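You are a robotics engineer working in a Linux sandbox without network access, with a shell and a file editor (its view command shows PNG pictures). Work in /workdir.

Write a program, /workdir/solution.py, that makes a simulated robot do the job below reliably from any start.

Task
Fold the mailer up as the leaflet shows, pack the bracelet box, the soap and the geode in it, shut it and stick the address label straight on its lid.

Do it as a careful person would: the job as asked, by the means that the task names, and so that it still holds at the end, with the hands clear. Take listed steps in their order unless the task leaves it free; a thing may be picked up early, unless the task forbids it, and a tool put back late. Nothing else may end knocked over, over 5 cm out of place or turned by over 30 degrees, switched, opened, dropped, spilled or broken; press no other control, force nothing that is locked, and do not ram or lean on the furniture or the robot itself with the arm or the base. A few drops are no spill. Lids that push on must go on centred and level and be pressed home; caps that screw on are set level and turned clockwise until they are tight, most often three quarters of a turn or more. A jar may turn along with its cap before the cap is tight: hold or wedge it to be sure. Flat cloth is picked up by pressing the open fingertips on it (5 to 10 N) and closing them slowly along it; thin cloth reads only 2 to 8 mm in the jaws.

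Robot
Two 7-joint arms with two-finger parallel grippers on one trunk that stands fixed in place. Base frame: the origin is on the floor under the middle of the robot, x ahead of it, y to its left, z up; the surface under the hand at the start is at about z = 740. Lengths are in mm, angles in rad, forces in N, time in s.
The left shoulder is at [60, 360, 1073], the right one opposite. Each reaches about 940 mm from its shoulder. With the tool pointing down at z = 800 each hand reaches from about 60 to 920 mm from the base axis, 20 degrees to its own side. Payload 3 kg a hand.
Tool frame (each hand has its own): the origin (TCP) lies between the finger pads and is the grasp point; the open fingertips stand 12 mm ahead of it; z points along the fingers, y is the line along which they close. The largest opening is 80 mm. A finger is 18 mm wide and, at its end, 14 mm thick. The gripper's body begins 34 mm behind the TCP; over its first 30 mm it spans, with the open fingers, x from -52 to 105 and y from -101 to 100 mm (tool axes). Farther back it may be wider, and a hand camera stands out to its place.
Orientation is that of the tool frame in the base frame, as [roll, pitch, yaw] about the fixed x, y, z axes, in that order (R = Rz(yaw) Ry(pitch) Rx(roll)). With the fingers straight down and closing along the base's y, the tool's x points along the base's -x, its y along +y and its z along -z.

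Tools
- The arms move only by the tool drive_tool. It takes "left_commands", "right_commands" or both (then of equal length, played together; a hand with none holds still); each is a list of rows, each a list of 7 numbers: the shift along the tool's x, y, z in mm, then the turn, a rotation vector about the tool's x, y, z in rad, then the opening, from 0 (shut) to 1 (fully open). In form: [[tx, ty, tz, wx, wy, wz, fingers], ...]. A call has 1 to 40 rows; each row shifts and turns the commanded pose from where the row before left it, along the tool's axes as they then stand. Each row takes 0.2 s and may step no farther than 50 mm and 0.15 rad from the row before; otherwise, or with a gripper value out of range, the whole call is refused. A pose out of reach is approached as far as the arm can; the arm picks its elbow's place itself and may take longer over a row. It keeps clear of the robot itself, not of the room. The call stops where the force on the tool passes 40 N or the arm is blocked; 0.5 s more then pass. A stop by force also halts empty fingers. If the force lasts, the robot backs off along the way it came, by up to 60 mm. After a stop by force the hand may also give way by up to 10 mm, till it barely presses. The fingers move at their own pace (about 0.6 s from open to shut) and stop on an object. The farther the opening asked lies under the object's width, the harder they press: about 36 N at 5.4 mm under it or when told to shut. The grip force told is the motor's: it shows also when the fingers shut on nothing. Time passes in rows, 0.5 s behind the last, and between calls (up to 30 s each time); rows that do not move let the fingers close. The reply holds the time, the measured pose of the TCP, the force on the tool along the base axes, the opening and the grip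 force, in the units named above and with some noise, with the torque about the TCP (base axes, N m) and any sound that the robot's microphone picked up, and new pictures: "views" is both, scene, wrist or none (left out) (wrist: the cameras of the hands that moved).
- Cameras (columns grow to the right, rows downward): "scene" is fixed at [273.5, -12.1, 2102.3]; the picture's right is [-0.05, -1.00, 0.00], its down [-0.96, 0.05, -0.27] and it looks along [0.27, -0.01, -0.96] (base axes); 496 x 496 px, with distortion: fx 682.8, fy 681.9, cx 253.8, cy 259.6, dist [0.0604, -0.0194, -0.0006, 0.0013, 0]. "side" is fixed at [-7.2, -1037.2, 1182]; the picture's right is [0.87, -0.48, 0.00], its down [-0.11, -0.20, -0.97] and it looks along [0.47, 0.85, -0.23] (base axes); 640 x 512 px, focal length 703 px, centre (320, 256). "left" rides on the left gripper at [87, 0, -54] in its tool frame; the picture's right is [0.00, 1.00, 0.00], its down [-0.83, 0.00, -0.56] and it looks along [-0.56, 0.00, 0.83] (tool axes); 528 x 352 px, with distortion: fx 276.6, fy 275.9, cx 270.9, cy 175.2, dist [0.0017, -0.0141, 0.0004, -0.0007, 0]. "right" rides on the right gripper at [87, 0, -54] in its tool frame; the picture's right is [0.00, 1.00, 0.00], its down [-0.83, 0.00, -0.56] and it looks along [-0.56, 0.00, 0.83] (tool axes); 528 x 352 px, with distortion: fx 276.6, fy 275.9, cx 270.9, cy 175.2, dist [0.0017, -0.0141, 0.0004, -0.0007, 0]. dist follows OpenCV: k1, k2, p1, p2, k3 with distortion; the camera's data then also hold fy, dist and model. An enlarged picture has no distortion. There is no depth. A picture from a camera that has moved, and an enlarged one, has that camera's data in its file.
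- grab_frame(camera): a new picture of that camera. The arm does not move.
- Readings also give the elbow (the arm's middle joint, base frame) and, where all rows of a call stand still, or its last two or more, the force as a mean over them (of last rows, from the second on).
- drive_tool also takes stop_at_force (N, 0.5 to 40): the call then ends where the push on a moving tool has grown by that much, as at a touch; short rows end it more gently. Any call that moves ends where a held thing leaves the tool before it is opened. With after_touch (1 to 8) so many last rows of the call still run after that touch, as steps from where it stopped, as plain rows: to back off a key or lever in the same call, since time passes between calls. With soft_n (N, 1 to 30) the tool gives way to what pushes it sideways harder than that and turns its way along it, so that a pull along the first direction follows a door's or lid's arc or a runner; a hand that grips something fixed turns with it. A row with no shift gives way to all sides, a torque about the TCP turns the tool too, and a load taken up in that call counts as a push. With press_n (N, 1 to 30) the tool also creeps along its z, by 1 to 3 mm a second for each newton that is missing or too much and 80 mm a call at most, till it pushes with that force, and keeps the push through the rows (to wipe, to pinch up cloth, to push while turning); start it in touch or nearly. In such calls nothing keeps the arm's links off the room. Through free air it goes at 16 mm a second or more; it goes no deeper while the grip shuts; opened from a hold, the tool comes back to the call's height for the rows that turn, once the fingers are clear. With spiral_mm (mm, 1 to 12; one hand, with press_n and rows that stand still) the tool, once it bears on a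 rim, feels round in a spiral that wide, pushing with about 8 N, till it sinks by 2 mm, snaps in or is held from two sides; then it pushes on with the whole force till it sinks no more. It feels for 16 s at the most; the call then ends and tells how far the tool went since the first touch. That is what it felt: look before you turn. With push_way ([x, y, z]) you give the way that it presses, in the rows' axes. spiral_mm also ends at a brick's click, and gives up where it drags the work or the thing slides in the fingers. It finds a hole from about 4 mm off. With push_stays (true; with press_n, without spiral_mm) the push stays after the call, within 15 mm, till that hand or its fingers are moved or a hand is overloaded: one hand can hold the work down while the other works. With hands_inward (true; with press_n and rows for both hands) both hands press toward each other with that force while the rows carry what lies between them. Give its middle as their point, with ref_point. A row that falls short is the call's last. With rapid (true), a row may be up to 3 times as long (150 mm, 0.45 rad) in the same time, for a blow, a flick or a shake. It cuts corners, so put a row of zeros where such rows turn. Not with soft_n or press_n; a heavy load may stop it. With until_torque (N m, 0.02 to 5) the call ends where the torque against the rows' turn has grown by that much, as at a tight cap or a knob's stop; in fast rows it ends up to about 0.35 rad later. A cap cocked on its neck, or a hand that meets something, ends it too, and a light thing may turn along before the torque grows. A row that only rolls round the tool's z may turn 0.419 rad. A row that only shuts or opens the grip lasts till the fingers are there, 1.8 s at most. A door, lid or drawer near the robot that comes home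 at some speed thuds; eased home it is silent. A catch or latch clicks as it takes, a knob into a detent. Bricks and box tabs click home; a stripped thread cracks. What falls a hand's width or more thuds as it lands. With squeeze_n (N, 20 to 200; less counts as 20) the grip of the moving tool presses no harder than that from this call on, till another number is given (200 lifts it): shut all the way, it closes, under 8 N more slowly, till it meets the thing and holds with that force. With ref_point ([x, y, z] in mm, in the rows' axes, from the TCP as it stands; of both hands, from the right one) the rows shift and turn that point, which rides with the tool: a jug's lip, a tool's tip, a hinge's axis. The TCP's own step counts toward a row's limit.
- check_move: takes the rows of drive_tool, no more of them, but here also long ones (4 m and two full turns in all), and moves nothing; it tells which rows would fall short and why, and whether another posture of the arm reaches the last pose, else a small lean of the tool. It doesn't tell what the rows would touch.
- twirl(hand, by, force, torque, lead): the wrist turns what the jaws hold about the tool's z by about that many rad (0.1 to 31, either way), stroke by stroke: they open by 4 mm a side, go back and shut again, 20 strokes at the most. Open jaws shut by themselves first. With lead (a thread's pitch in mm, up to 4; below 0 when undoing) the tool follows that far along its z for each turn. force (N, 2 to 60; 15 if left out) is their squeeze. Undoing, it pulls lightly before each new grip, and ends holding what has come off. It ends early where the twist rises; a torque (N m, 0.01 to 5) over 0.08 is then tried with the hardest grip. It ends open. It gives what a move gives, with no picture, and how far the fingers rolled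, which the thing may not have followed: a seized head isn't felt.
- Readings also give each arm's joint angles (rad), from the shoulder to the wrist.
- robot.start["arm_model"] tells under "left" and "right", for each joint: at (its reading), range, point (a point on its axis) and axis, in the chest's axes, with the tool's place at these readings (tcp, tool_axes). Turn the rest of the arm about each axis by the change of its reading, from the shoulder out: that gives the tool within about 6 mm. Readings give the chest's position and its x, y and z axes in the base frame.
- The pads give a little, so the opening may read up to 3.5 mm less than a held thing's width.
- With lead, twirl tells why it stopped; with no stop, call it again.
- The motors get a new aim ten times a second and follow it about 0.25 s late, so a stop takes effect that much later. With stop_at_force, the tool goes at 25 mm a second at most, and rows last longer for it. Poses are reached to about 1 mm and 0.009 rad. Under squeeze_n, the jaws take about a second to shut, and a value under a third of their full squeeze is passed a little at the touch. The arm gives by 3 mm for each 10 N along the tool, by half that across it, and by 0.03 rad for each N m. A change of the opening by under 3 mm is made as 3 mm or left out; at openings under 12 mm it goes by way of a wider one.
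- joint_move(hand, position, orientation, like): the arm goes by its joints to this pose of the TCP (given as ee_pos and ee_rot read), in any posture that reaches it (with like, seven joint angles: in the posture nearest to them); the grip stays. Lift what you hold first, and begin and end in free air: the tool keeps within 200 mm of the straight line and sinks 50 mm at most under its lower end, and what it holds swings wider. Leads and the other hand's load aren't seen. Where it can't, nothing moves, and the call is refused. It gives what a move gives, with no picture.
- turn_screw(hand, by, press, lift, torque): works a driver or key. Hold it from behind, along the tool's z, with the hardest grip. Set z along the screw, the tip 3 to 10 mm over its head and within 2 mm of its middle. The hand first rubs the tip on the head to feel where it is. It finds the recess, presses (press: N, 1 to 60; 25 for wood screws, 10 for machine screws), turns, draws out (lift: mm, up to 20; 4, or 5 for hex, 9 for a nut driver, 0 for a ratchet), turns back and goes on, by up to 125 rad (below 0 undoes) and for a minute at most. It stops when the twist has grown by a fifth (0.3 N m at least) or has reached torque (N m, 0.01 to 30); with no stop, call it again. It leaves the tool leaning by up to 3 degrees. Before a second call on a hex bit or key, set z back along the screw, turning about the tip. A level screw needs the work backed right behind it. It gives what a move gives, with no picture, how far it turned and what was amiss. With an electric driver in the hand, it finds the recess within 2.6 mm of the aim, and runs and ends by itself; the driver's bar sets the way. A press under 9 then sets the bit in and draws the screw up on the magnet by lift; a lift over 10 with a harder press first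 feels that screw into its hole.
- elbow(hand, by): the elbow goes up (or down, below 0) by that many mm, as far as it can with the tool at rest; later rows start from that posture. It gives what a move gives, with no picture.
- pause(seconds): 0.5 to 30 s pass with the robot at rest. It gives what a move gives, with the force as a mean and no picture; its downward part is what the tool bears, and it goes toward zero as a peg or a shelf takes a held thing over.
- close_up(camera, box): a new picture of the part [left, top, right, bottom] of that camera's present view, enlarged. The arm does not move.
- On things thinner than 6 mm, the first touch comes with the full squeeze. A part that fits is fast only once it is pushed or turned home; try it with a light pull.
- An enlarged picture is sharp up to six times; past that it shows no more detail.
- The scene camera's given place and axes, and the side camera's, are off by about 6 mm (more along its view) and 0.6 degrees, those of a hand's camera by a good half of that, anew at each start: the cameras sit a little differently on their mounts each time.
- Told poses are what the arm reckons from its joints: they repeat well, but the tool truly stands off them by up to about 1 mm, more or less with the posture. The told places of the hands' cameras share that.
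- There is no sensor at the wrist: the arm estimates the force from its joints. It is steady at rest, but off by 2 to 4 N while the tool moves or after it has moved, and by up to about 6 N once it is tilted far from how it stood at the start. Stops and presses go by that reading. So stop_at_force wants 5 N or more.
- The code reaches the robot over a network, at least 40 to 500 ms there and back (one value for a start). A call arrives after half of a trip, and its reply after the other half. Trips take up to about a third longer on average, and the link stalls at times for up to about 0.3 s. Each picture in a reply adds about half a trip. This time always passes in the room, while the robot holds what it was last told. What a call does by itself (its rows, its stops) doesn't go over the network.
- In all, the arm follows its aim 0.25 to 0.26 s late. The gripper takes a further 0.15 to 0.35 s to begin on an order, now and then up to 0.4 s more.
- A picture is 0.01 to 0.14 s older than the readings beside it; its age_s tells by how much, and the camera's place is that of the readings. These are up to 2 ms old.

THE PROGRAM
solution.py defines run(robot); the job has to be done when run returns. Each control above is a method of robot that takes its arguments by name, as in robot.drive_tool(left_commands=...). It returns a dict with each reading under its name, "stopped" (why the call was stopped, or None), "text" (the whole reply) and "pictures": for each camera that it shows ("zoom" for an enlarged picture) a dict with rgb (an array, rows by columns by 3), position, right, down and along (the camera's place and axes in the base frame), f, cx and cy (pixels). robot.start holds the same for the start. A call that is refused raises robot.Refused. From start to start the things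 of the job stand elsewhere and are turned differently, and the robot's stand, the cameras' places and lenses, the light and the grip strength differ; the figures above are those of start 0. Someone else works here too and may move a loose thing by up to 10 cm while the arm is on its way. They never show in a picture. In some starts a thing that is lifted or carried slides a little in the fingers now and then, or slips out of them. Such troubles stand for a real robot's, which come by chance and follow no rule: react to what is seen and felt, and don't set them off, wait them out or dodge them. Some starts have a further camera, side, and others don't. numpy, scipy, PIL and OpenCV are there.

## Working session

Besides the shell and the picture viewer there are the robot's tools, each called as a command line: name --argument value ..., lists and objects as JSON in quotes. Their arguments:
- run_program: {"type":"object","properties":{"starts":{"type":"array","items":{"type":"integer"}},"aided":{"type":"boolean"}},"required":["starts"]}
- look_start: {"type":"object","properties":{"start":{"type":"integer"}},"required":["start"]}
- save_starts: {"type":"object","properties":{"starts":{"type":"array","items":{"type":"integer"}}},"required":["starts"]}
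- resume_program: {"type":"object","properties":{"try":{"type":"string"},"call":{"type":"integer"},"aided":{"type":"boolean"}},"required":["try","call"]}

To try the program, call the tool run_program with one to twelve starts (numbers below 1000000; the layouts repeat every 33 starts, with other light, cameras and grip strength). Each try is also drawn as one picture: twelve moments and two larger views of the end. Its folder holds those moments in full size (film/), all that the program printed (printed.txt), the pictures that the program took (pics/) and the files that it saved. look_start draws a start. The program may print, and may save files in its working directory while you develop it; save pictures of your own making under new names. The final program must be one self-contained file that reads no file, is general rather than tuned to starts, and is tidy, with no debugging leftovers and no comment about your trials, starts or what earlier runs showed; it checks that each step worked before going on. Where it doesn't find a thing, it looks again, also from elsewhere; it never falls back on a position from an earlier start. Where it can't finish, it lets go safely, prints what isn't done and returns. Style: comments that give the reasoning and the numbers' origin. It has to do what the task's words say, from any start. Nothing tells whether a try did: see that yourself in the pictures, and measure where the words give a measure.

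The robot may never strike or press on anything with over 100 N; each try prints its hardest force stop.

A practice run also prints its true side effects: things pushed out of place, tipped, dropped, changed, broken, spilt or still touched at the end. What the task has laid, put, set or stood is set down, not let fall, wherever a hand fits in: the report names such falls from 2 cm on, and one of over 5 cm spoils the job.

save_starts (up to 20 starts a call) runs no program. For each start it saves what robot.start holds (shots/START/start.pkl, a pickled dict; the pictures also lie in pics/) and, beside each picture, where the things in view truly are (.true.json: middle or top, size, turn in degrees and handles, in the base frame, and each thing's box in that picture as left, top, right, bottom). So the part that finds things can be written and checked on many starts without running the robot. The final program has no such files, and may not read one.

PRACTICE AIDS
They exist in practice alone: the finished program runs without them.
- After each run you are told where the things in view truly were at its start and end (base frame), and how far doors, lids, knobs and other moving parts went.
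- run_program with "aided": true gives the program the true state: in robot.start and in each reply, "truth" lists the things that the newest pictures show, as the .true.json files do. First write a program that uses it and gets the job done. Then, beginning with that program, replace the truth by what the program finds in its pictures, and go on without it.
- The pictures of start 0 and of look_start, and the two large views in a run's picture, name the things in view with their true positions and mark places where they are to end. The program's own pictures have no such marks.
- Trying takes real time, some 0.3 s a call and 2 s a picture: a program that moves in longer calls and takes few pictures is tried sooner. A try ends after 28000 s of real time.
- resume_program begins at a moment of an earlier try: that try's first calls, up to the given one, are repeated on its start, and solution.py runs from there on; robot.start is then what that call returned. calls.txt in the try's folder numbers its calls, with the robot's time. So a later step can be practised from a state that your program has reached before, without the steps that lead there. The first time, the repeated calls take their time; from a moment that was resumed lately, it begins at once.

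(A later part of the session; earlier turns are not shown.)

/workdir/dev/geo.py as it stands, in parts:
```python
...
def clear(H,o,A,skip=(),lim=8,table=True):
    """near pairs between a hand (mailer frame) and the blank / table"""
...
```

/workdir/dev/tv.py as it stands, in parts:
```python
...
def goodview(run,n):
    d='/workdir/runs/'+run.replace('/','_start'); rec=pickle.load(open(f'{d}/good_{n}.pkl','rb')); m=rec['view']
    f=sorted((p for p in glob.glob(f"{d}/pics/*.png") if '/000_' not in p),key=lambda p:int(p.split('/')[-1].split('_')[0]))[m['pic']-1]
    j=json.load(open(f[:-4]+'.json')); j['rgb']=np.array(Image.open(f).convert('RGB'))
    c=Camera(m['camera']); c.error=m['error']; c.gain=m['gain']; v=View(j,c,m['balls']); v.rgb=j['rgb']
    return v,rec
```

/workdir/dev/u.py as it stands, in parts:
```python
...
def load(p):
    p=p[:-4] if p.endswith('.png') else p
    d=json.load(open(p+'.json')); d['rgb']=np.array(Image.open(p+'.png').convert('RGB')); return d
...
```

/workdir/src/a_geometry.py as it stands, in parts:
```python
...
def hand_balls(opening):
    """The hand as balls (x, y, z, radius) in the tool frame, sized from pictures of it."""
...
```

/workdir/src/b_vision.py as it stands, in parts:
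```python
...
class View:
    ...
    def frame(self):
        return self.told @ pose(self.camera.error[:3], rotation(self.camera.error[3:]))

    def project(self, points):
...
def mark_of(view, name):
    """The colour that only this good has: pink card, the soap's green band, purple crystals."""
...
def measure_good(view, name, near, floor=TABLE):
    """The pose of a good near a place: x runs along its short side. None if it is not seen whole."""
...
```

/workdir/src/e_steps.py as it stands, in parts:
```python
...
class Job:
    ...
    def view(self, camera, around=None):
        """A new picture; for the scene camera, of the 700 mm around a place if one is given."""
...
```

```bash
cd /workdir && sed -n 420,830p src/e_*.py
```

```text
        return self.angle('back') > 62 and self.angle('front') > 70

    def move_box(self, place):
        """Takes the front wall as a handle and draws the box to a work place, its lid away from the robot."""
        room, arms = self.room, self.arms
        if self.is_at(place, 25, 8):
            return True
        handle = tip([25, -54, 36], down(180))
        arms.travel({'right': raised(self.frame() @ handle, 50)}, {'right': 60.})
        arms.move({'right': self.frame() @ handle}, 8)
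        arms.grip('right', 0., squeeze_n=30)
        if arms.opening('right') < 1:
            raise Trouble('the front wall is not in the jaws')
        start, goal = room.mailer, self.places[place]
        self.expect(goal)
        turns = np.linspace(start['yaw'], goal['yaw'], int(abs(start['yaw'] - goal['yaw']) / 3) + 2)
        arms.move({'right': [flat(goal['x'], goal['y'], yaw) @ handle for yaw in turns]}, 12)
        arms.grip('right', 60.)       # wide: a finger that rubbed the wall on its way up would tip the box onto its lid
        arms.move({'right': raised(arms.aim['right'], 50)})
        self.look()
        return self.is_at(place, 25, 8)

    # ------------------------------------------------------------ ears and side walls

    def fold_ears(self, s):
        """One hand holds the far side flap down, the other sweeps the two ears in."""
        arms, M, hand = self.arms, self.frame(), HAND_ON[s]
        ears = {t: SIDE[s] + name for t, name in EARS.items()}
        self.hold(opposite(hand), M @ tip([-s * 178, 0, CARD], down(90 + 90 * s)), 11)
        for t, name in ears.items():
            if self.angle(name) > 72:
                continue
            first = max(0., self.angle(name) - 15)
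            start = M @ at_ear(s, t, first, 16 if t > 0 else 8)
            arms.travel({hand: moved(start, s * 25 * M[:3, 0]) if t > 0 else raised(start, 40)}, {hand: 0.})
            arms.move({hand: start})
            self.expect({name: 82. if t > 0 else 88.})
            arms.move({hand: [M @ at_ear(s, t, angle) for angle in np.linspace(first, 140, 11)]})
            arms.pause(5)
            arms.move({hand: [M @ at_ear(s, t, angle) for angle in (125, 110, 95, 80, 65)]})
            arms.move({hand: moved(arms.aim[hand], s * 40 * M[:3, 0] + [0, 0, 60])})
        self.let_go(opposite(hand))
        self.look(also=REAR_VIEW)
        return all(self.angle(name) > 72 for name in ears.values())

    def raise_flaps(self, attempt):
        """Lifts both side flaps by their tips at once, so that the two pushes cancel.

        The first lift only curls the tips up; the second takes them with the fingers' flat sides."""
        arms, M = self.arms, self.frame()
        shift = dict.fromkeys(HANDS, np.zeros(3))

        def both(points, step=10.):
            arms.move({HAND_ON[s]: [moved(M @ beside_flap(s, *point), shift[HAND_ON[s]]) for point in points] for s in SIDE}, step)

        def by_edge(angle, push):
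            return 93 + (120.2 - push) * cos(angle) + .9 * sin(angle), 1.5 + (120.2 - push) * sin(angle) - .9 * cos(angle)

        def by_side(angle):
            return (93 + ramp(angle, 2, 118, 15, 116.5, 40, 117, 90, 118) * cos(angle) + 1.5 * sin(angle),
                    118 * sin(angle) - ramp(angle, 2, 3.5, 40, 4, 70, 4.5))
        arms.travel({HAND_ON[s]: M @ beside_flap(s, 222, 28) for s in SIDE}, dict.fromkeys(HANDS, 80.))
        higher = arms.feel({HAND_ON[s]: M @ beside_flap(s, 222, 0) for s in SIDE})
        shift = {hand: np.array([0, 0, higher[hand] - .2]) for hand in HANDS}
        both([by_edge(0, -8)])
        both([by_edge(0, 3)], 2)
        for s in SIDE:                  # the tips are where the fingers stopped
            give = arms.give(HAND_ON[s]) @ M[:3, 0] * s
            shift[HAND_ON[s]] += s * M[:3, 0] * np.clip(give - 3 - .5 * attempt, -2.5, 1.5)
        self.expect({SIDE[s] + name: angle for s in SIDE for name, angle in (('outer', 33.), ('top', 10.), ('inner', 4.))})
        both([by_edge(angle, 3) for angle in (0, 2, 5, 9, 14, 19)])
        arms.pause(1)
        both([by_edge(14, 3), by_edge(9, 3), by_edge(6, -8), (222, 8)])
        both([(222, .6)], 1.5)
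        both([(211, .6)], 2)
        both([by_side(angle) for angle in (4, 7, 11, 15, 20, 25, 30, 36, 42, 48, 54, 61, 68, 75)], 15)
        arms.pause(3)
        both([by_side(angle) for angle in (65, 55, 45, 38)] + [(215, 62), (230, 80)], 15)
        self.look()
        return all(self.flap_height(s) > 50 for s in SIDE)

    def flap_height(self, s):
        return past_flap_tip(*(self.angle(SIDE[s] + name) for name in ('outer', 'top', 'inner')), 0, 0)[1]

    def draw_ears(self, s):
        """Presses a fingertip on the top corner of each ear on one side and draws the two together.

        That stands front and back wall square, which they don't by themselves, and holds the box."""
        arms, M, hand = self.arms, self.frame(), HAND_ON[s]
        frames = panel_frames({**self.room.mailer, 'x': 0., 'y': 0., 'yaw': 0.})
        back, front = (apply(frames[SIDE[s] + name], [s * EAR_CORNER[0], t * EAR_CORNER[1], CARD / 2]) for t, name in EARS.items())
        u, v, z = (back + front) / 2 - [0, 0, TABLE]
        start = np.array([v, z, np.clip(back[1] - front[1] - 14, 44, 80)])
        square = np.array([0, 55, 44])                  # the corners of square walls lie 55 high and 59 apart
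        self.hold(hand, M @ on_side(s, abs(u), v, z), 5, start[2])
        pressed = arms.aim[hand][:3, 3] - (M @ on_side(s, abs(u), v, z))[:3, 3]
        for share in (.25, .5, .75, 1):
            v, z, opening = start + share * (square - start)
            arms.move({hand: moved(M @ on_side(s, abs(u), v, z), (1 + share) * pressed)}, 1.5, {hand: opening})
        self.expect({'front': 86., 'back': 86.})

    def roll_side(self, s):
        """Stands a side wall up, rolls its inner wall over the ears and presses the tabs into their slots."""
        arms, M, hand, v = self.arms, self.frame(), HAND_ON[s], -8
        names = [SIDE[s] + name for name in ('outer', 'top', 'inner')]
        folds = [self.angle(name) for name in names]

        def flap(*folds, lean=20):
            return M @ beside_flap(s, *past_flap_tip(*folds, lean), lean, v=v)

        def astride(u, z):
            return M @ tip([s * u, v, z], down(-90))
        self.stand_by(**{hand: SIDE_VIEW})
        arms.elbows_out, second = True, self.side_stands(-s)
        if second:
            self.hold(opposite(hand), M @ on_side(-s, 89, -28, WALL_TOP), 10, 0.)
        else:
            self.draw_ears(-s)          # the wall's top only passes the ears of square walls
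        if sum(folds[1:]) < 70:
            entry = flap(folds[0] - 6, *folds[1:], 18, lean=15)
            arms.travel({hand: moved(entry, s * 30 * M[:3, 0])})
            arms.move({hand: entry})
            arms.move({hand: [flap(*point) for point in (
                (35, 10, 4, 18), (45, 13, 5, 18), (53, 16, 6, 18), (60, 18, 6, 18), (68, 20, 7, 17), (75, 22, 7, 17), (83, 24, 8, 16),
                (90, 26, 8, 16), (91, 33, 10, 15), (91, 42, 13, 15), (91, 47, 15, 14), (91, 53, 20, 14)) if point[0] > folds[0]]}, 12)
        else:                           # it was rolled before and has sprung open
            over = M @ beside_flap(s, 48, 70, 24, v=v)
            arms.travel({hand: over @ pose([0, 0, -60])})
            arms.move({hand: over}, 6)
        self.expect(dict(zip(names, (90., 90., 90.))))
        self.before = {**self.room.mailer, **dict(zip(names, (52., 46., 58.)))}
        # As the jaws narrow, the outer finger comes in beside the wall and the inner one folds the flap down.
        for opening in (60., 48., 38.):
            arms.move({hand: M @ beside_flap(s, 48, 70, 24, opening, v)}, 5, {hand: opening})
        arms.move({hand: [M @ beside_flap(s, u, z, lean, 38, v) for u, z, lean in ((45, 55, 12), (44, 40, 0), (44, 18, 0))]}, 4)
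        self.ease(opposite(hand), 3 if second else -1.5)        # the jaws centre the box, which would jolt a hand that pressed on it
        arms.move({hand: astride(84, 18)}, 8, {hand: 26.})
        palm, home = astride(89.5, WALL_TOP - PALM), False
        for _ in range(5):
            # The tabs scrape over the base on their way to the slots. That takes a firm squeeze, or several.
            arms.move({hand: astride(89.5, 18)}, 8, {hand: 0.}, squeeze_n=75)
            arms.pause(.5)
            if arms.opening(hand) < 11:         # outer wall, ear and inner wall are 10 mm together
                arms.grip(hand, 0., squeeze_n=20)
                arms.land({hand: palm}, 9)      # the fingers drag the tabs into the slots' mouths ...
                arms.grip(hand, 13.5)
                arms.move({hand: raised(arms.aim[hand], -2)}, 1)        # ... and the palm presses them home
                home = arms.pose(hand)[2, 3] - palm[2, 3] < 1.2
                arms.move({hand: astride(89.5, 18)}, 4)
            if home:
                break
            arms.grip(hand, 26.)
        arms.grip(hand, 80.)                # wide, or a wall that springs open would be lifted along
        arms.move({hand: astride(89.5, 95)})
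        self.let_go(opposite(hand))
        arms.elbows_out = False
        self.look()
        return home and self.side_stands(s)

    def side_stands(self, s):
        return self.angle(SIDE[s] + 'outer') > 83 and self.angle(SIDE[s] + 'top') + self.angle(SIDE[s] + 'inner') > 150

    def press_side(self, s):
        """Presses a wall's top with about 25 N. It is home where the fingers sink to the wall's height."""
        arms, hand = self.arms, HAND_ON[s]
        top = self.frame() @ tip([s * 88, 0, 62], down(-90, -90, 8))
        arms.travel({hand: raised(top, 25)}, {hand: 0.})
        arms.land({hand: top}, 12)
        home = arms.pose(hand)[2, 3] - top[2, 3] < 1.5
        self.let_go(hand)
        return home

    def seat_sides(self, attempt):
        home = []
        for s in (1, -1):
            home.append(self.press_side(s))
            self.stand_by(**{HAND_ON[s]: SIDE_VIEW})
        self.room.mailer.update({SIDE[s] + name: angle for s in SIDE for name, angle in (
            ('outer', 90.), ('top', 93.), ('inner', 87.), ('front ear', 90.), ('back ear', 90.))}, front=90., back=90.)
        self.loose = {'lid', 'tuck'}
        self.look()
        return all(home)

    # ------------------------------------------------------------ the lid

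    def fold_tuck(self, attempt):
        """Presses the tuck flap's edge toward the lid's crease. The push goes down into the box, so it needs no holding."""
        self.look()
        arms, M = self.arms, self.frame()
        chord = LID_LENGTH * unit(0) + TUCK_LENGTH * unit(self.angle('tuck'))
        length, slope = np.linalg.norm(chord), 90 + self.angle('lid') + bearing(chord)

        def at(angle, distance):
            return M @ tip([0, *(LID_CREASE + distance * unit(angle))], down(180))
        arms.travel({'left': at(slope, length + 25)}, {'left': 0.})
        arms.move({'left': at(slope, length + 4)}, 8)
        arms.move({'left': at(slope, length - 4)}, 2)
        self.expect({'tuck': 91., 'lid': -22.})
        arms.move({'left': [at(ramp(distance, 100, 92, length, slope), distance) for distance in np.linspace(length - 4, 75, 20)]}, 4)
        arms.pause(5)
        arms.move({'left': at(92, 150)})
        self.look()
        return self.angle('tuck') > 80

    def fold_wing(self, s):
        """One hand stands the lid upright and presses on its top edge, the other sweeps the wing in."""
        arms, M, hand = self.arms, self.frame(), HAND_ON[s]
        other, name, slope = opposite(hand), SIDE[s] + 'wing', 90 + self.angle('lid')

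        def on_nose(angle, dz):
            return raised(M @ tip([0, *(LID_CREASE + 105.5 * unit(angle))], down(-90)), dz)
        self.hold(other, on_nose(slope, 0), 2)
        arms.move({other: [on_nose(angle, -3) for angle in np.linspace(slope, 88, 5)]}, 8)
        arms.move({other: on_nose(88, -9)}, 2)
        self.expect({'lid': -2.})
        first = max(0., self.angle(name) - 15)
        arms.travel({hand: moved(M @ at_wing(s, first, 15), s * 40 * M[:3, 0])}, {hand: 0.})
        self.expect({name: 89.})
        arms.move({hand: [M @ at_wing(s, first, 15)] + [M @ at_wing(s, angle) for angle in np.linspace(first, 153, 13)]})
        arms.pause(5)
        arms.move({hand: [M @ at_wing(s, angle) for angle in (140, 120, 100, 80)] + [moved(M @ at_wing(s, 80), s * 50 * M[:3, 0])]}, 12)
        self.let_go(other)
        self.expect({'lid': -13.})
        self.look()
        return self.angle(name) > 80

    def lower_lid(self, attempt):
        """Draws the lid forward with a fingertip pressed on its top edge: a level push would slide the box."""
        arms, M, rise = self.arms, self.frame(), 90 - self.angle('lid')

        def on_nose(angle, gap):        # with the rear one of the open fingers
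            return M @ tip([0, *(LID_CREASE + (105.5 + gap) * unit(180 - angle) - [47, 0])], down(180))
        arms.travel({'left': raised(on_nose(rise, 0), 28)}, {'left': 80.})
        arms.land({'left': on_nose(rise, 0)}, 3)
        self.expect({'lid': 30.})
        arms.move({'left': [on_nose(angle, ramp(angle, 54, -1, 75, -3)) for angle in np.linspace(rise, 35, 11)]}, 8)
        arms.pause(4)
        arms.move({'left': [on_nose(angle, -1) for angle in (42, 50, 58, 66)] + [on_nose(70, 10), raised(on_nose(70, 10), 20)]}, 8)
        self.look()
        return self.angle('lid') > 15

    def shut_lid(self, attempt):
        """With one finger on the lid and one on the tuck flap, bends the flap in so that it passes the front wall."""
        arms, M = self.arms, self.frame()
        rise, tuck = 94 - self.angle('lid'), self.angle('tuck')
        if rise > 20:
            start = M @ astride_nose(max(rise, 48), tuck, 45)[0]
            arms.travel({'left': start @ pose([0, 0, -45])}, {'left': 45.})
            arms.move({'left': start})
            self.expect({'lid': 90., 'tuck': 90.})
            arms.move({'left': [M @ astride_nose(angle, tuck, 45)[0] for angle in np.linspace(max(rise, 48), 46, 4)]}, 6)
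            for rises, tuck in (((42,), 100), ((37, 32, 27, 22, 17), 115)):
                opening = astride_nose(30, tuck)[1]
                arms.move({'left': [M @ astride_nose(angle, tuck)[0] for angle in rises]}, 3, {'left': opening})
            lean = np.degrees(np.arccos(-arms.aim['left'][2, 2]))
            arms.move({'left': [M @ astride_nose(angle, tuck, opening, tilt)[0]
                                 for angle, tilt in ((15, .7 * lean), (13, .3 * lean), (11, 0), (8, -8))]}, 3)
            arms.move({'left': M @ astride_nose(-6, tuck, opening, -8)[0]}, 2)
            self.let_go('left')
        self.expect({'lid': 90.})
        self.hold('left', M @ tip([0, -25, LID_TOP], down(180)), 7, 0.)
        arms.pause(5)
        self.let_go('left')
        self.look(also=LOW_VIEW)
        return self.is_shut()

    def is_shut(self):
        return self.angle('lid') > 85 and min(self.angle(name) for name in ('tuck', 'left wing', 'right wing')) > 80

    # ------------------------------------------------------------ the label

    def seek_label(self):
        room = self.room
        for turn, elevation, distance in ((200, 68, 240), (240, 62, 300), (170, 70, 380)):
            self.arms.travel({'right': camera_pose('right', room.label[:3, 3], bearing(room.label[:, 0]) + turn, elevation, distance)}, {'right': 80.})
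            view = self.view('right')
            label = find_label(view)
            if label is not None:
                finer = find_label(view, label[:2, 3], 80)
                return label if finer is None else finer
        return None

    def peel_label(self, attempt):
        """Pinches the corner that stands out of the feeder, from the right, and peels the label up."""
        room, arms = self.room, self.arms
        label = self.seek_label()
        if label is None:
            raise Trouble('the label is not seen on the feeder')
        room.label = label

        self.skew = next((skew for skew in range(0, 40, 5) if reach_left('right', label @ at_label(skew, 55, 14)) > 15), 40)

        def at(back, z):
            return label @ at_label(self.skew, back, z)
        arms.travel({'right': at(55, 14)}, {'right': 24.})
        arms.move({'right': [at(32, 5), at(-2, 3)]}, 6)
        arms.move({'right': at(-1, 7)}, 2, {'right': 14.})
        arms.move({'right': at(0, 10)}, 2, {'right': 0.}, squeeze_n=20)
        arms.move({'right': [at(4, 18), at(8, 30)]}, 3)
        arms.move({'right': [at(14, 45), at(20, 60), at(25, 80), at(30, 110)]}, 5)
        arms.load['right'] = np.array([[-19, 0, 35, 28], [-19, 0, 68, 30]], float)
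        if find_label(self.view('scene', label[:3, 3]), label[:2, 3], 80) is None:
            return True
        arms.load['right'] = None
        return False

    def on_lid(self, hand, u, v=LABEL_PLACE[1]):
        """The edge of closed fingertips on the shut lid, each hand leant to its own side."""
        side = 180 if hand == 'left' else 0
        return self.frame() @ tip([u, v, LID_TOP], down(side, side, 45 if hand == 'left' else 25), x=8)

    def lay_label(self, attempt):
        """The glue would pull the lid up and drag the box, so the left hand holds the lid and then the label."""
        arms, M = self.arms, self.frame()

        def at(*place):
            return M @ laying_label(self.skew, *place)
        self.hold('left', self.on_lid('left', -72), 5, 0.)
        arms.travel({'right': raised(at(52), 28)})
        arms.move({'right': at(52)}, 6)
        arms.load['right'] = None
        arms.move({'right': [at(height) for height in (47, 42, 36, 30, 24, 18)]}, 2.5)
        pin = self.on_lid('left', *(LABEL_PLACE + [-32, 20 * sin(self.skew)]))
        arms.move({'left': [raised(self.on_lid('left', -72), 12), raised(pin, 12)]}, 8)
        arms.land({'left': pin}, 5)
        arms.move({'right': at(20)}, 2, {'right': 13.})
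        arms.move({'right': at(20, 30)}, 1.5)
        arms.move({'right': at(55, 60)})
        self.let_go('left')
        return True

    def smooth_label(self, attempt):
        """Wipes the label down from its fixed end, in lanes as wide as the closed fingers."""
        arms = self.arms
        self.look()
        self.hold('left', self.on_lid('left', -72), 8, 0.)
        for v in LABEL_PLACE[1] + np.array([0, -13, 13]):
            start, end = (self.on_lid('right', LABEL_PLACE[0] + u, v) for u in (-41, 47))
            arms.travel({'right': raised(start, 15)}, {'right': 0.})
            higher = arms.feel({'right': start})['right']
            arms.move({'right': raised(end, higher - 2.5)}, 5)
            arms.move({'right': raised(end, 15)}, 5)
        self.let_go('left')
        views = self.look(also=LOW_VIEW)
        points = plane(self.frame()[:2, 3], 90, .5, TABLE + LID_TOP)
        for view in views:
            for _, yaw, _, _ in white_patches(view, points, 1.):
                return self.is_shut() and abs(wrap(yaw + 90 - self.room.mailer['yaw'], -90, 180)) < 5
        return False

    # ------------------------------------------------------------ the order of the steps

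    def steps(self):
        """What is to be done, at which work place, how, and in how many tries at most."""
        return [
            ('find the things', None, self.survey, 3),
            ('clear the ground', None, self.clear_ground, 6),
            ('slide the blank into place', None, self.slide_blank, 6),
            ('fold the front wall', 'walls', self.fold_front, 5),
            ('raise the end of the lid', 'walls', self.curl_tuck, 5),
            ('fold the back wall', 'walls', self.fold_back, 4),
            ('turn the box', None, lambda attempt: self.move_box('sides'), 3),
            ('fold the right ears', 'sides', lambda attempt: self.fold_ears(1), 4),
            ('fold the left ears', 'sides', lambda attempt: self.fold_ears(-1), 4),
            ('raise the side flaps', 'sides', self.raise_flaps, 5),
            ('roll the right wall', 'sides', lambda attempt: self.roll_side(1), 3),
            ('roll the left wall', 'sides', lambda attempt: self.roll_side(-1), 3),
            ('press the side walls home', None, self.seat_sides, 3),
            ('draw the box to the middle', None, lambda attempt: self.move_box('lid'), 3),
            *((f'pack the {name}', 'lid', lambda attempt, name=name: self.pack(name), 5) for name in PACKING),
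            ('fold the tuck flap', 'lid', self.fold_tuck, 4),
            ('fold the left wing', 'lid', lambda attempt: self.fold_wing(-1), 3),
            ('fold the right wing', 'lid', lambda attempt: self.fold_wing(1), 3),
            ('lower the lid', None, self.lower_lid, 3),
            ('shut the lid', None, self.shut_lid, 4),
            ('peel the label off', None, self.peel_label, 4),
            ('lay the label on the lid', None, self.lay_label, 2),
            ('smooth the label down', None, self.smooth_label, 2)]

    def recover(self):
        """Gets the hands clear, puts down what is carried and finds the mailer again."""
        arms = self.arms
        arms.elbows_out = False
        if self.carried and arms.opening('left') < GOODS[self.carried[0]][0] - 8:
            self.room.goods.pop(self.carried[0], None)
            arms.load['left'] = self.carried = None
        arms.withdraw()
        if self.carried:
            self.park()
        if self.places:
            self.look()

    def attempt(self, what, place, step, tries):
        for attempt in range(tries):
            try:
                if place and not self.is_at(place, 35, 12):
                    self.slide_blank(attempt) if self.angle('front') < 45 else self.move_box(place)
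                if step(attempt):
                    return True
                print(f'{what}: not right yet')
            except Trouble as trouble:
                print(f'{what}: {trouble}')
                try:
                    self.recover()
                except Trouble as further:
                    print(f'{what}: {further}')
        return False
```

```bash
cd /workdir && cat dev/tv.py; ls -lt /tmp/*.png /tmp/*.py dev/*.png 2>/dev/null | head; cat dev/build.py; cat dev/wrap*.py 2>/dev/null | head -150; ls dev
```

```text
import json,glob,pickle,time,sys
from PIL import Image
for _f in sorted(glob.glob('/workdir/src/[a-f]_*.py')): exec(compile(open(_f).read(),_f,'exec'))
np.set_printoptions(precision=1, suppress=True, linewidth=200)
def truth(s):
    d={}
    for f in glob.glob(f'/workdir/shots/{s}/pics/*.true.json'):
        j=json.load(open(f))
        for t in (j if isinstance(j,list) else j['things']): d[t['name']]=t
    return d
def balls_of(r):
    out=[]
    for h in HANDS:
        b=hand_balls(r[h+'_opening']); out.append(np.c_[apply(pose(r[h+'_ee_pos'],Rotation.from_euler('xyz',r[h+'_ee_rot']).as_matrix()),b[:,:3]),b[:,3]])
    return np.vstack(out)
def shot(s):
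    st=pickle.load(open(f'/workdir/shots/{s}/start.pkl','rb')); mounts=[Camera(c) for c in ('scene','left','right')]
    return [View(st['pictures'][c.name],c,balls_of(st)) for c in mounts],truth(s),st
def overlay(view,rgb,state,rows=None,k=1):
    im=cv2.resize(np.ascontiguousarray(rgb),None,fx=k,fy=k,interpolation=cv2.INTER_CUBIC)
    for n,f in panel_frames(state).items():
        cv2.polylines(im,[np.int32(np.clip(((view.project(apply(f,OUTLINE[n]))[0]+.5)*k-.5)*8,-3e4,3e4))],True,(255,255,0),1,cv2.LINE_AA,3)
    if rows is not None:
        for r in rows: cv2.circle(im,tuple(np.int32((r[6:8]+.5)*k)),1,(255,0,0),-1)
    return im
def look(run,n):
    """views, rgbs and record of a look of a run"""
    d='/workdir/runs/'+run.replace('/','_start'); rec=pickle.load(open(f'{d}/look_{n}.pkl','rb')); views=[];rgbs=[]
    for m in rec['views']:
        f=sorted((p for p in glob.glob(f"{d}/pics/*.png") if '/000_' not in p),key=lambda p:int(p.split('/')[-1].split('_')[0]))[m['pic']-1]; j=json.load(open(f[:-4]+'.json')); j['rgb']=np.array(Image.open(f).convert('RGB'))
        c=Camera(m['camera']); c.error=m['error']; c.gain=m['gain']; views.append(View(j,c,m['balls'])); rgbs.append(j['rgb'])
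    return views,rgbs,rec
def show(run,n,state=None,out='/tmp/look.png',k=1):
    views,rgbs,rec=look(run,n); ims=[overlay(v,r,state or rec['found'],k=k) for v,r in zip(views,rgbs)]
    ims=[cv2.resize(i,None,fx=352*k/i.shape[0],fy=352*k/i.shape[0],interpolation=cv2.INTER_AREA) for i in ims]
    Image.fromarray(np.hstack(ims)).save(out)
def runviews(run,count=99):
    """survey views of a run (first pictures), with the final calibration"""
    d='/workdir/runs/'+run.replace('/','_start'); st=pickle.load(open(d+'/state_1.pkl','rb')); cams={}
    for n,c in st['cameras'].items(): cams[n]=Camera(n); cams[n].__dict__.update(c)
    fs=sorted((p for p in glob.glob(f"{d}/pics/*.png") if '/000_' not in p),key=lambda p:int(p.split('/')[-1].split('_')[0]))[:count]; out=[]
    for f in fs:
        j=json.load(open(f[:-4]+'.json')); j['rgb']=np.array(Image.open(f).convert('RGB')); n=f[:-4].split('_')[-1].replace('zoom','scene')
        v=View(j,cams[n],np.zeros((1,4))); v.rgb=j['rgb']; out.append(v)
    return out,st
def topdown(v,z=TABLE):
    g=Room.GRID.copy(); g[...,2]=z
    return v.sample(v.rgb,g).astype(np.uint8)[::-1,::-1]
def goodview(run,n):
    d='/workdir/runs/'+run.replace('/','_start'); rec=pickle.load(open(f'{d}/good_{n}.pkl','rb')); m=rec['view']
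    f=sorted((p for p in glob.glob(f"{d}/pics/*.png") if '/000_' not in p),key=lambda p:int(p.split('/')[-1].split('_')[0]))[m['pic']-1]
    j=json.load(open(f[:-4]+'.json')); j['rgb']=np.array(Image.open(f).convert('RGB'))
    c=Camera(m['camera']); c.error=m['error']; c.gain=m['gain']; v=View(j,c,m['balls']); v.rgb=j['rgb']
    return v,rec
-rw-r--r-- 1 agent agent 187309 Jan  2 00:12 /tmp/m.png
-rw-r--r-- 1 agent agent    685 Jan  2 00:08 /tmp/c.py
-rw-r--r-- 1 agent agent 779323 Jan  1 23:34 /tmp/look.png
-rw-r--r-- 1 agent agent   3437 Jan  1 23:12 /tmp/ed1.py
-rw-r--r-- 1 agent agent   1602 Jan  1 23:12 /tmp/t.py
-rw-r--r-- 1 agent agent    663 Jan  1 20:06 /tmp/a.py
"""build.py [final] | [run=NNN step=K] [last=K] [tries=N] [trace=a,b]"""
import sys,glob,pickle,base64
src=''.join(open(f).read()+'\n' for f in sorted(glob.glob('/workdir/src/[a-f]_*.py')))
import re
src=re.sub(r'\n{4,}','\n\n\n',src).rstrip()+'\n'
if 'final' not in sys.argv:
    a=dict(x.split('=') for x in sys.argv[1:])
    state,first='',0
    if 'run' in a:
        d="/workdir/runs/"+a["run"].replace("/","_start") if "/" in a["run"] else glob.glob("/workdir/runs/"+a["run"]+"_*")[0]
        raw=open(f"{d}/state_{a['step']}.pkl",'rb').read(); first=pickle.loads(raw)['call']; state=base64.b64encode(raw).decode()
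        print('resume',d.split('/')[-1],first)
    src+=f"\nFIRST_CALL={first}\nSHIFT={a.get('shift',0)}\nLAST_STEP={a.get('last',99)}\nMAX_TRIES={a.get('tries',9)}\nTRACE={[t for t in a.get('trace','').split(',') if t]}\nSPLIT={[t for t in a.get('split','').split(',') if t]}\nSTATE={state!r}\nARM_MODEL={pickle.load(open('/workdir/shots/0/start.pkl','rb'))['arm_model']!r}\n"+open('/workdir/dev/z_dev.py').read()+('\n'+open('/workdir/dev/'+a['exp']+'.py').read() if 'exp' in a else '')
compile(src,'solution.py','exec')
open('/workdir/solution.py','w').write(src)
build.py
dry.py
dryall.sh
ed.py
geo.py
lay.py
lg.sh
lib0.py
man.py
mont.py
old
plan_test.py
sq.sh
tr.sh
tv.py
u.py
x1.py
x2.py
x3.py
z_dev.py
```

```bash
cd /workdir && cat /tmp/c.py; cat dev/z_dev.py; cat dev/lg.sh dev/ed.py
```

```text
exec(open('dev/tv.py').read())
ims=[]
for run in ('083/4','083/11','083/0','083/14','083/18','070/3'):
    vs,st=runviews(run,14)
    r=Room(); r.__dict__.update(st['room'])
    r.chart(vs); new=(r.clutter==0)[::-1,::-1]
    acc=np.zeros((305,305,3),np.uint8)
    for v in (vs[4],vs[2],vs[0],vs[1]):
        t=topdown(v); m=t.sum(-1)>0; acc[m]=t[m]
    acc=cv2.resize(acc,None,fx=2,fy=2); new=np.kron(new,np.ones((2,2)))
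    cv2.drawContours(acc,cv2.findContours(np.ascontiguousarray(new).astype(np.uint8),cv2.RETR_LIST,cv2.CHAIN_APPROX_NONE)[0],-1,(0,0,255),1)
    ims.append(acc[130:480,:230]); print(run,st['room']['edge'],r.edge)
Image.fromarray(np.hstack(ims)).save('/tmp/m.png')


# ======== development wrapper (not part of the final program)
import pickle, sys, time, traceback, base64
np.set_printoptions(precision=1, suppress=True, linewidth=250)
LOG = open('log.txt', 'w', buffering=1)
TN = {'front': 'front wall', 'back': 'back wall', 'lid': 'lid', 'tuck': 'tuck flap'}
for _s in ('left ', 'right '):
    TN.update({_s + a: _s + b for a, b in (('back ear', 'back ear'), ('front ear', 'front ear'), ('wing', 'lid wing'), ('outer', 'outer wall'), ('top', 'wall top'), ('inner', 'inner wall'))})
SHORT = {n: (n[0].upper() if ' ' not in n else n[0] + ''.join(w[0] for w in n.split()[1:])) for n in TN}


def log(*a):
    print(*a, file=LOG)


class Spy:
    def __init__(self, robot):
        self._r, self.start, self.Refused = robot, robot.start, robot.Refused
        self.n, self.truth, self.t, self.fresh, self.pics = FIRST_CALL, {}, 0, set(), 0
        self.seen, self.moved = {}, 0
        self.take(robot.start)

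    def take(self, r):
        if r.get('truth'):
            self.fresh = {t['name'] for t in r['truth']}
        for t in r.get('truth') or []:
            self.truth[t['name']] = t
            if r.get('pictures'):
                self.seen[t['name']] = self.n
            self.seen.setdefault(t['name'], -1)

    def state(self):
        m = self.truth.get('mailer')
        if not m:
            return None
        st = {'x': m['centre'][0], 'y': m['centre'][1], 'yaw': m['yaw']}
        st.update({n: self.truth['mailer ' + t]['now'] for n, t in TN.items() if 'mailer ' + t in self.truth and self.seen['mailer ' + t] >= self.moved})
        return st

    def __getattr__(self, name):
        def call(**kw):
            keys = [k for k in kw if k.endswith('_commands')]
            if name == 'drive_tool' and len(kw[keys[0]]) > 2 and any(f'{f.name}:{f.lineno}'.startswith(tuple(SPLIT)) for f in traceback.extract_stack()) \
                    and not any(f.name == 'travel' for f in traceback.extract_stack()):
                for i in range(0, len(kw[keys[0]]), 2):
                    r = call(**{**kw, **{k: kw[k][i:i + 2] for k in keys}})
                    if r['stopped']:
                        break
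                return r
            where = '>'.join(f'{f.name}:{f.lineno}' for f in traceback.extract_stack()[:-1] if f.name in Job.__dict__ and f.name not in ('attempt', 'view'))
            via = [f.name for f in traceback.extract_stack()[:-1] if f.name in Arms.__dict__][:1]
            try:
                r = getattr(self._r, name)(**kw)
            except self.Refused as e:
                self.n += 1
                log(self.n, where, name, 'STOP REFUSED', str(e)[:200])
                raise
            self.n += 1
            self.take(r)
            self.t = r.get('time', self.t)
            if name == 'check_move':
                if 'fall short' in r['text']:
                    log(self.n, where, 'CHECK', r['text'][:230].replace('\n', ' / '))
                return r
            if name in ('grab_frame', 'close_up'):
                self.pics += 1
                log(self.n, name, kw['camera'], 'pic', self.pics)
                return r
            self.moved = self.n
            hands = [h for h in HANDS if h + '_commands' in kw or kw.get('hand') == h]
            rows = max([len(kw[h + '_commands']) for h in hands if h + '_commands' in kw] or [0])
            heard = [l[:260] for l in r['text'].splitlines() if not l.startswith(('stops so far', 'time', 'left_', 'right_', 'chest', 'left joints', 'right joints', 'stopped'))]
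            log(self.n, f'{self.t:.0f}s', where, *via, rows or name, *[
                f"|{h[0]} {np.array(r[h + '_ee_pos'])} F{np.rint(r[h + '_force']).astype(int)} o{r[h + '_opening']:.1f}" + (f" e{(np.array(r[h + '_elbow'][:2]) - SHOULDER[h]) @ unit(bearing(r[h + '_ee_pos'][:2] - SHOULDER[h]) + 90 * OUTWARD[h]):.0f}" + ('f' if r[h + '_joint angles'][1] < 0 else '') + (' WRIST' if abs(r[h + '_joint angles'][4]) > 1.7 and r[h + '_joint angles'][5] < -.1 else '') if rows > 5 or not rows else '') for h in (HANDS if SPLIT else hands or HANDS)],
                *heard, *(['STOP', r['stopped'][:90]] if r['stopped'] else []))
            if TRACE and any(k in where for k in TRACE) and hands:
                self.n += 1
                self.pics += 1
                self.take(self._r.grab_frame(camera='scene'))
                log(self.n, '      true', fmt(self.state()) if 'label' not in where else [self.truth.get('address label', {}).get(k) for k in ('centre', 'yaw', 'tilt')] + [r['right_grip_force']])
            return r
        return call


def fmt(st, other=None):
    if st is None:
        return '-'
    return ' '.join(f"{SHORT.get(k, k)}={v:.0f}" + (f"({wrap(v - other[k]):+.1f})" if other and k in other and abs(wrap(v - other[k])) > (.9 if k in ('x', 'y', 'yaw') else 2.5) else '')
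                    for k, v in st.items() if abs(v) > .6 or k in ('x', 'y', 'yaw') or other and abs(other.get(k, 0)) > 2.5)


SPY = None
_follow, _view_init, _measure = follow, View.__init__, measure_good


def view_init(self, picture, camera, balls):
    _view_init(self, picture, camera, balls)
    self.meta = dict(n=SPY.n, pic=SPY.pics, camera=camera.name, balls=balls, error=camera.error.copy(), gain=camera.gain)


View.__init__ = view_init


def follow(views, guesses, spread):
    t0 = time.process_time()
    st = _follow(views, guesses, spread)
    tr = SPY.state()
    pickle.dump(dict(views=[v.meta for v in views], guesses=guesses, spread=spread, truth=tr, found=st, fresh=SPY.fresh), open(f'look_{SPY.n}.pkl', 'wb'))
    log('   LOOK', fmt(st and {**dict.fromkeys(['x', 'y', 'yaw', *TN], 0.), **st}, tr), '' if st else 'FAILED true: ' + fmt(tr), f'[{time.process_time() - t0:.1f}s', f'{agreement(views, st):.2f}]' if st else ']')
    return st


def measure_good(view, name, near, floor=TABLE):
    g = _measure(view, name, near, floor)
    t = SPY.truth.get(name)
    if view.meta['n'] == SPY.n:
        pickle.dump(dict(view=view.meta, name=name, near=near, floor=floor, truth=t), open(f'good_{SPY.n}.pkl', 'wb'))
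        log('   GOOD', name, None if g is None else (g[:2, 3], round(bearing(g[:, 0]))), t and (t['centre'], t['yaw'], t['tilt']))
    return g


_slid = Job.slid_by


def slid_by(self):
    name, held, mark = self.carried
    s = _slid(self)
    t = SPY.truth.get(name)
    log('   SLID', name, s, 'mark', round(mark, 1), 'true', t and np.array(t['centre']) - apply(self.arms.pose('left') @ held, [0, 0, 9]))
    return s


Job.slid_by = slid_by


def run(robot):
    global SPY, STATE, FIRST_CALL, TRACE, SPLIT, LAST_STEP
    fresh = robot.start['time'] < 1
    if fresh and STATE:
        STATE, FIRST_CALL, TRACE, SPLIT, LAST_STEP = '', 0, [], [], 99
    SPY = spy = Spy(robot)
    first = 0
    if STATE:
        spy.start = {**spy.pause(seconds=.5), 'arm_model': pickle.loads(base64.b64decode(STATE)).get('arm_model') or ARM_MODEL}
    job = Job(spy)
    if STATE:
        saved = pickle.loads(base64.b64decode(STATE))
        first = saved['index'] + SHIFT
        job.room.__dict__.update(saved['room'])
        if job.room.clutter is not None:
            job.room.clutter = ndimage.distance_transform_edt(~np.unpackbits(job.room.clutter)[:job.room.GRID[..., 0].size].reshape(job.room.GRID.shape[:2]).astype(bool)) * job.room.CELL
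        for name, d in saved['cameras'].items():
            job.cameras[name].__dict__.update(d)
        job.__dict__.update(saved['job'])
        job.arms.jaws, job.arms.load = saved['jaws'], saved['load']
        job.overview = job.view('scene')
    if 'experiment' in globals() and STATE:
        try:
            experiment(job)
        except Exception:
            print(traceback.format_exc()[-900:])
        return
    steps = job.steps()
    t0 = time.time()
    for index, (what, place, step, tries) in enumerate(steps):
        if index < first:
            continue
        room = dict(job.room.__dict__)
        if room['clutter'] is not None:
            room['clutter'] = np.packbits(room['clutter'] == 0)
        pickle.dump(dict(index=index, call=spy.n, room=room, cameras={n: c.__dict__ for n, c in job.cameras.items()}, jaws=job.arms.jaws, load=job.arms.load,
                         job={k: v for k, v in job.__dict__.items() if k not in ('robot', 'room', 'arms', 'cameras', 'overview')}), open(f'state_{index}.pkl', 'wb'))
        if index > LAST_STEP:
            break
        log(f'==== {index} {what} (from call {spy.n}, {spy.t:.0f} s, real {time.time() - t0:.0f} s)')

        def logged(attempt):
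            try:
                ok = step(attempt)
            except Trouble as t:
                log('   TROUBLE', t)
                raise
            log('   RESULT', ok)
            return ok
        try:
            ok = job.attempt(what, place, logged, min(tries, MAX_TRIES))
        except Exception:
            print(traceback.format_exc()[-900:])
            log(traceback.format_exc())
            return
        if index == 0 and ok:
            log('   SURVEY', fmt(job.room.mailer, spy.state()), 'edge', job.room.edge, job.places, {n: c.error for n, c in job.cameras.items()})
            log('   ', {n: (g[:2, 3], round(bearing(g[:, 0])), spy.truth.get(n, {}).get('centre'), spy.truth.get(n, {}).get('yaw')) for n, g in job.room.goods.items()},
                job.room.label[:3, 3], bearing(job.room.label[:, 0]), spy.truth.get('address label'))
        if not ok:
            print('FAILED at', index, what)
            break
    else:
        print('ALL DONE')
    print(f'{spy.n} calls, {spy.t:.0f} s, real {time.time() - t0:.0f} s')
#!/bin/bash
# lg.sh RUN[_startS] [STEP...]: summary of a run's log, or all calls of some steps
f=$(ls -d /workdir/runs/${1/\//_start}* | head -1)/log.txt; [[ $1 == */* ]] && f=/workdir/runs/${1/\//_start}/log.txt; shift
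if [ -z "$1" ]; then grep -E "^====|LOOK|TROUBLE|RESULT False|STOP|SURVEY|heard|out of reach" $f | sed -E 's/np.float64//g; s/the force on the tool passed its limit//; s/ +/ /g; s/ \(from call ([0-9]+), ([0-9]+) s.*/ @\1 \2s/; s/lbe=90 lfe=90 //; s/rbe=90 rfe=90 //; s/lo=90 lt=93[^ ]* li=87[^ ]* //; s/ro=90 rt=93[^ ]* ri=87[^ ]* //; s/F=90 B=90 //; s/\[[0-9.]+s /[/' | cut -c1-${W:-230}
else for s in "$@"; do awk -v s="$s" '/^====/{p=($2==s)} p' $f | grep -v -E "grab_frame|close_up|CHECK|stand_by" | sed -E 's/ +/ /g; s/\[ /[/g; s/^([0-9]+) [0-9]+s [a-z_]+:/\1 /; s/>[a-z_]+:/>/g; s/ o80.0//g; s/([0-9]{3})\.[0-9]? /\1 /g' | cut -c1-${W:-200}; done; fi
def sub(path, *pairs):
    path='/workdir/src/'+{'a':'a_geometry','b':'b_vision','c':'c_motion','d':'d_plan','e':'e_steps','f':'f_run'}[path]+'.py' if len(path)==1 else path
    s=open(path).read()
    for a,b in pairs:
        assert s.count(a)==1,(s.count(a),a)
        s=s.replace(a,b)
    open(path,'w').write(s)
def between(path, start, end, text):
    path='/workdir/src/'+{'a':'a_geometry','b':'b_vision','c':'c_motion','d':'d_plan','e':'e_steps','f':'f_run'}[path]+'.py'
    s=open(path).read()
    assert s.count(start)==1,(s.count(start),start)
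    i=s.index(start); j=s.index(end,i+1)
    open(path,'w').write(s[:i]+text+s[j:])
```

View /tmp/m.png

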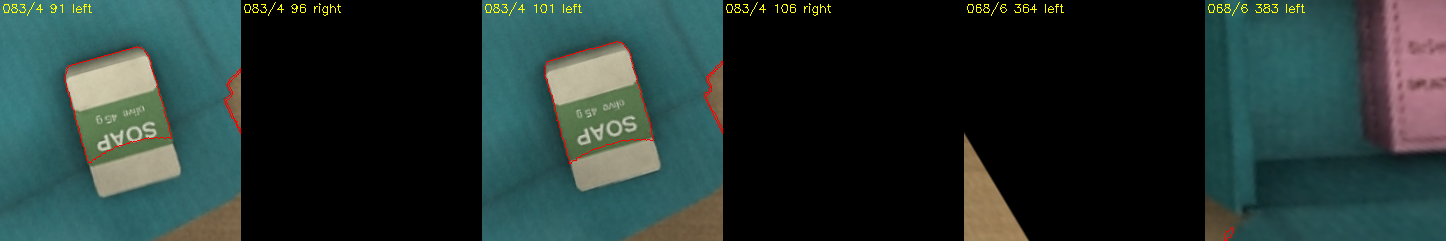

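```bash
cd /workdir && cat > /tmp/c.py <<'E'
exec(open('dev/tv.py').read())
import os
for n in (91,101):
    fs=sorted(glob.glob('runs/083_start4/good_*.pkl'))
    v,rec=goodview('083/4',n)
    b=rec['view']['balls']; px,d=v.project(b[:,:3]); print(n,len(b),len(hand_balls(80)))
    for i,(p,dd,r) in enumerate(zip(px,d,b[:,3])):
        if dd>2.5*r+30 and np.abs(p).max()<2000 and -100<p[0]<630 and -100<p[1]<450: print(i,p,round(dd),r,int(1.25*r*v.focal[0]/dd))
E
python3 /tmp/c.py
```

```text
91 66 32
0 [399.4 280.4] 101 9.0 30
1 [423.5 314.9] 90 9.0 34
2 [467.2 365.1] 78 11.0 48
3 [142.2 280.6] 101 9.0 30
4 [118.1 315.3] 90 9.0 34
5 [ 74.3 365.9] 78 11.0 48
32 [271. 281.] 108 28.0 89
33 [271.1 261. ] 101 28.0 95
101 66 32
0 [399.  280.3] 101 9.0 30
1 [423.1 314.8] 90 9.0 34
2 [466.8 365.1] 78 11.0 48
3 [141.5 280.4] 101 9.0 30
4 [117.3 315.1] 90 9.0 34
5 [ 73.3 365.8] 78 11.0 48
32 [270.5 280.8] 108 28.0 89
33 [270.5 260.8] 101 28.0 95
```

```bash
cd /workdir && cat > /tmp/c.py <<'E'
exec(open('dev/tv.py').read())
new=top_of
def old(view,name):
    if name!='soap': return new(view,name)
    return (mark_of(view,name)|(view.red < .11) & (view.light > 1.1) & (view.red > -.3) & (view.blue < -.07))&view.clear
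for f in sorted(glob.glob('runs/0[78]*/good_*.pkl')):
    rec=pickle.load(open(f,'rb'))
    if rec['name']!='soap': continue
    run=f.split('/')[1].replace('_start','/'); n=int(f.split('_')[-1][:-4])
    try: v,rec=goodview(run,n)
    except Exception as e: continue
    if v.camera.name!='left': continue
    v.clear[:]=True
    out=[]
    for top_of in (old,new):
        g=measure_good(v,'soap',rec['near'],rec['floor']); t=rec['truth']
        out.append(None if g is None or not t else (g[:2,3]-t['centre'][:2]).round(1))
    print(run,n,round(v.frame()[2,3]-740),out)
E
python3 /tmp/c.py
```

```text
070/11 61 168 [array([ 0.9, -0.9]), array([ 0.3, -0.6])]
070/11 69 106 [None, None]
070/14 60 177 [array([-0.5, -2. ]), array([-0.5, -2. ])]
070/14 68 115 [None, None]
070/18 57 167 [array([ 1.9, -0.2]), array([1.1, 0.2])]
070/18 65 105 [array([ 0.7, -0. ]), array([ 0.7, -0. ])]
082/11 71 169 [array([ 1.5, -0.9]), array([ 1.5, -0.9])]
082/11 79 107 [None, None]
082/18 73 169 [array([1.1, 0. ]), array([0.6, 0.2])]
082/18 81 107 [None, array([ 0.2, -0.7])]
083/0 34 173 [array([1.8, 0.6]), array([1.8, 0.5])]
083/0 43 110 [None, None]
083/11 468 150 [array([0. , 0.5]), array([0. , 0.5])]
083/11 481 135 [None, None]
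083/11 488 259 [array([0.5, 0.2]), array([ 0.7, -0.1])]
083/11 62 169 [array([ 0.7, -0.3]), array([ 0.7, -0.3])]
083/11 70 110 [None, None]
083/14 78 178 [array([-0.2, -2.5]), array([-0.2, -2.5])]
083/14 86 116 [None, None]
083/18 500 150 [array([0.5, 1. ]), array([0.5, 1.5])]
083/18 517 135 [None, None]
083/18 525 259 [array([0.3, 0.7]), array([0.3, 0.7])]
083/18 63 167 [array([0.9, 0.3]), array([0.5, 0.5])]
083/18 71 108 [None, array([0.7, 0.3])]
083/4 101 180 [array([3. , 1.6]), array([1.8, 1.3])]
083/4 110 210 [array([2.8, 1.4]), array([1.7, 1.2])]
083/4 122 121 [None, array([ 0.2, -4.1])]
083/4 503 159 [array([-0.5, -0.5]), array([-0.5,  0. ])]
083/4 517 145 [None, array([-5.4, -0.3])]
083/4 526 272 [array([1.8, 0.1]), array([ 1.3, -0.4])]
083/4 91 180 [array([3.1, 1.2]), array([2. , 0.8])]
```

```bash
cd /workdir
python3 dev/build.py run=083/4 step=22 last=22 trace=peel_label split=peel_label
```

```text
resume 083_start4 646
```

resume_program --try "083_start4" --call 646 --aided true

```text
start 4: the program ran to its end; ended at 1225 s after 56 calls; force stops 3, the hardest at 103 N; side effects: order label is still touched; picture: runs/084_start4/film.png
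truly, at the start (base frame, mm): mailer middle [425.0, 66.0, 742.0], turned -63.0 degrees; bracelet box middle [429.0, 374.0, 749.0], turned -98.0 degrees; mailer inside top [429.0, 68.0, 743.0], turned -63.0 degrees; soap middle [588.0, 177.0, 752.0], turned -74.0 degrees; geode middle [702.0, 224.0, 749.0], turned 25.0 degrees; address label middle [394.0, -357.0, 815.0], turned -80.0 degrees; mailer right inner wall middle [511.0, -99.0, 742.0], turned to -0.0 degrees (shut 90.0, open 0.0); mailer right wall top middle [497.0, -71.0, 742.0], turned to -0.0 degrees (shut 90.0, open 0.0); mailer right outer wall middle [482.0, -43.0, 742.0], turned to -0.0 degrees (shut 90.0, open 0.0); mailer right back ear middle [550.0, 3.0, 741.0], turned to 0.0 degrees (shut 90.0, open 0.0); leaflet middle [810.0, -45.0, 873.0], turned -85.0 degrees; mailer right front ear middle [405.0, -72.0, 742.0], turned to -0.0 degrees (shut 90.0, open 0.0); mailer right lid wing middle [619.0, 51.0, 741.0], turned to 0.0 degrees (shut 90.0, open 0.0); label feeder middle [453.0, -347.0, 777.0], turned -80.0 degrees; mailer back wall middle [499.0, 104.0, 741.0], turned to -0.0 degrees (shut 90.0, open 0.0); mailer left lid wing middle [524.0, 234.0, 741.0], turned to 0.0 degrees (shut 90.0, open 0.0)
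truly, at the end (base frame, mm): mailer middle [487.0, 85.0, 741.0], turned -84.0 degrees; bracelet box middle [483.0, 127.0, 752.0], turned -86.0 degrees; mailer inside top [491.0, 86.0, 743.0], turned -84.0 degrees; soap middle [516.0, 66.0, 752.0], turned -174.0 degrees; geode middle [470.0, 59.0, 752.0], turned -6.0 degrees; address label middle [400.0, -390.0, 901.0], turned -81.0 degrees; label feeder middle [453.0, -347.0, 777.0], turned -80.0 degrees; mailer left wall top middle [478.0, 175.0, 799.0], turned to 93.6 degrees (shut 90.0, open 0.0); mailer left lid wing middle [479.0, 167.0, 777.0], turned to 88.9 degrees (shut 90.0, open 0.0); mailer left front ear middle [447.0, 172.0, 769.0], turned to 89.5 degrees (shut 90.0, open 0.0); mailer left outer wall middle [478.0, 178.0, 771.0], turned to 89.5 degrees (shut 90.0, open 0.0); mailer left inner wall middle [478.0, 171.0, 771.0], turned to 85.6 degrees (shut 90.0, open 0.0); mailer left back ear middle [508.0, 178.0, 769.0], turned to 89.5 degrees (shut 90.0, open 0.0); mailer lid middle [487.0, 85.0, 798.0], turned to 90.5 degrees (shut 90.0, open 0.0); mailer tuck flap middle [435.0, 80.0, 771.0], turned to 89.0 degrees (shut 90.0, open 0.0); mailer front wall middle [433.0, 80.0, 770.0], turned to 89.4 degrees (shut 90.0, open 0.0)
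truly, parts that move: mailer right inner wall turns from 90 (shut) to 0 (open) degrees: -0 at the start, -0 to 110.1 on the way, 89.5 at the end; mailer right wall top turns from 90 (shut) to 0 (open) degrees: -0 at the start, -0.3 to 97.9 on the way, 89.8 at the end; mailer right outer wall turns from 90 (shut) to 0 (open) degrees: -0 at the start, -0.5 to 90.4 on the way, 89.5 at the end; mailer right back ear turns from 90 (shut) to 0 (open) degrees: 0 at the start, -2.5 to 139.1 on the way, 89.5 at the end; mailer right front ear turns from 90 (shut) to 0 (open) degrees: -0 at the start, -4.2 to 145.2 on the way, 89.5 at the end; mailer right lid wing turns from 90 (shut) to 0 (open) degrees: 0 at the start, 0 to 150.2 on the way, 88.9 at the end; mailer back wall turns from 90 (shut) to 0 (open) degrees: -0 at the start, -0 to 135.7 on the way, 91 at the end; mailer left lid wing turns from 90 (shut) to 0 (open) degrees: 0 at the start, -5.1 to 150.3 on the way, 88.9 at the end
702 calls, 1224 s, real 74 s
```

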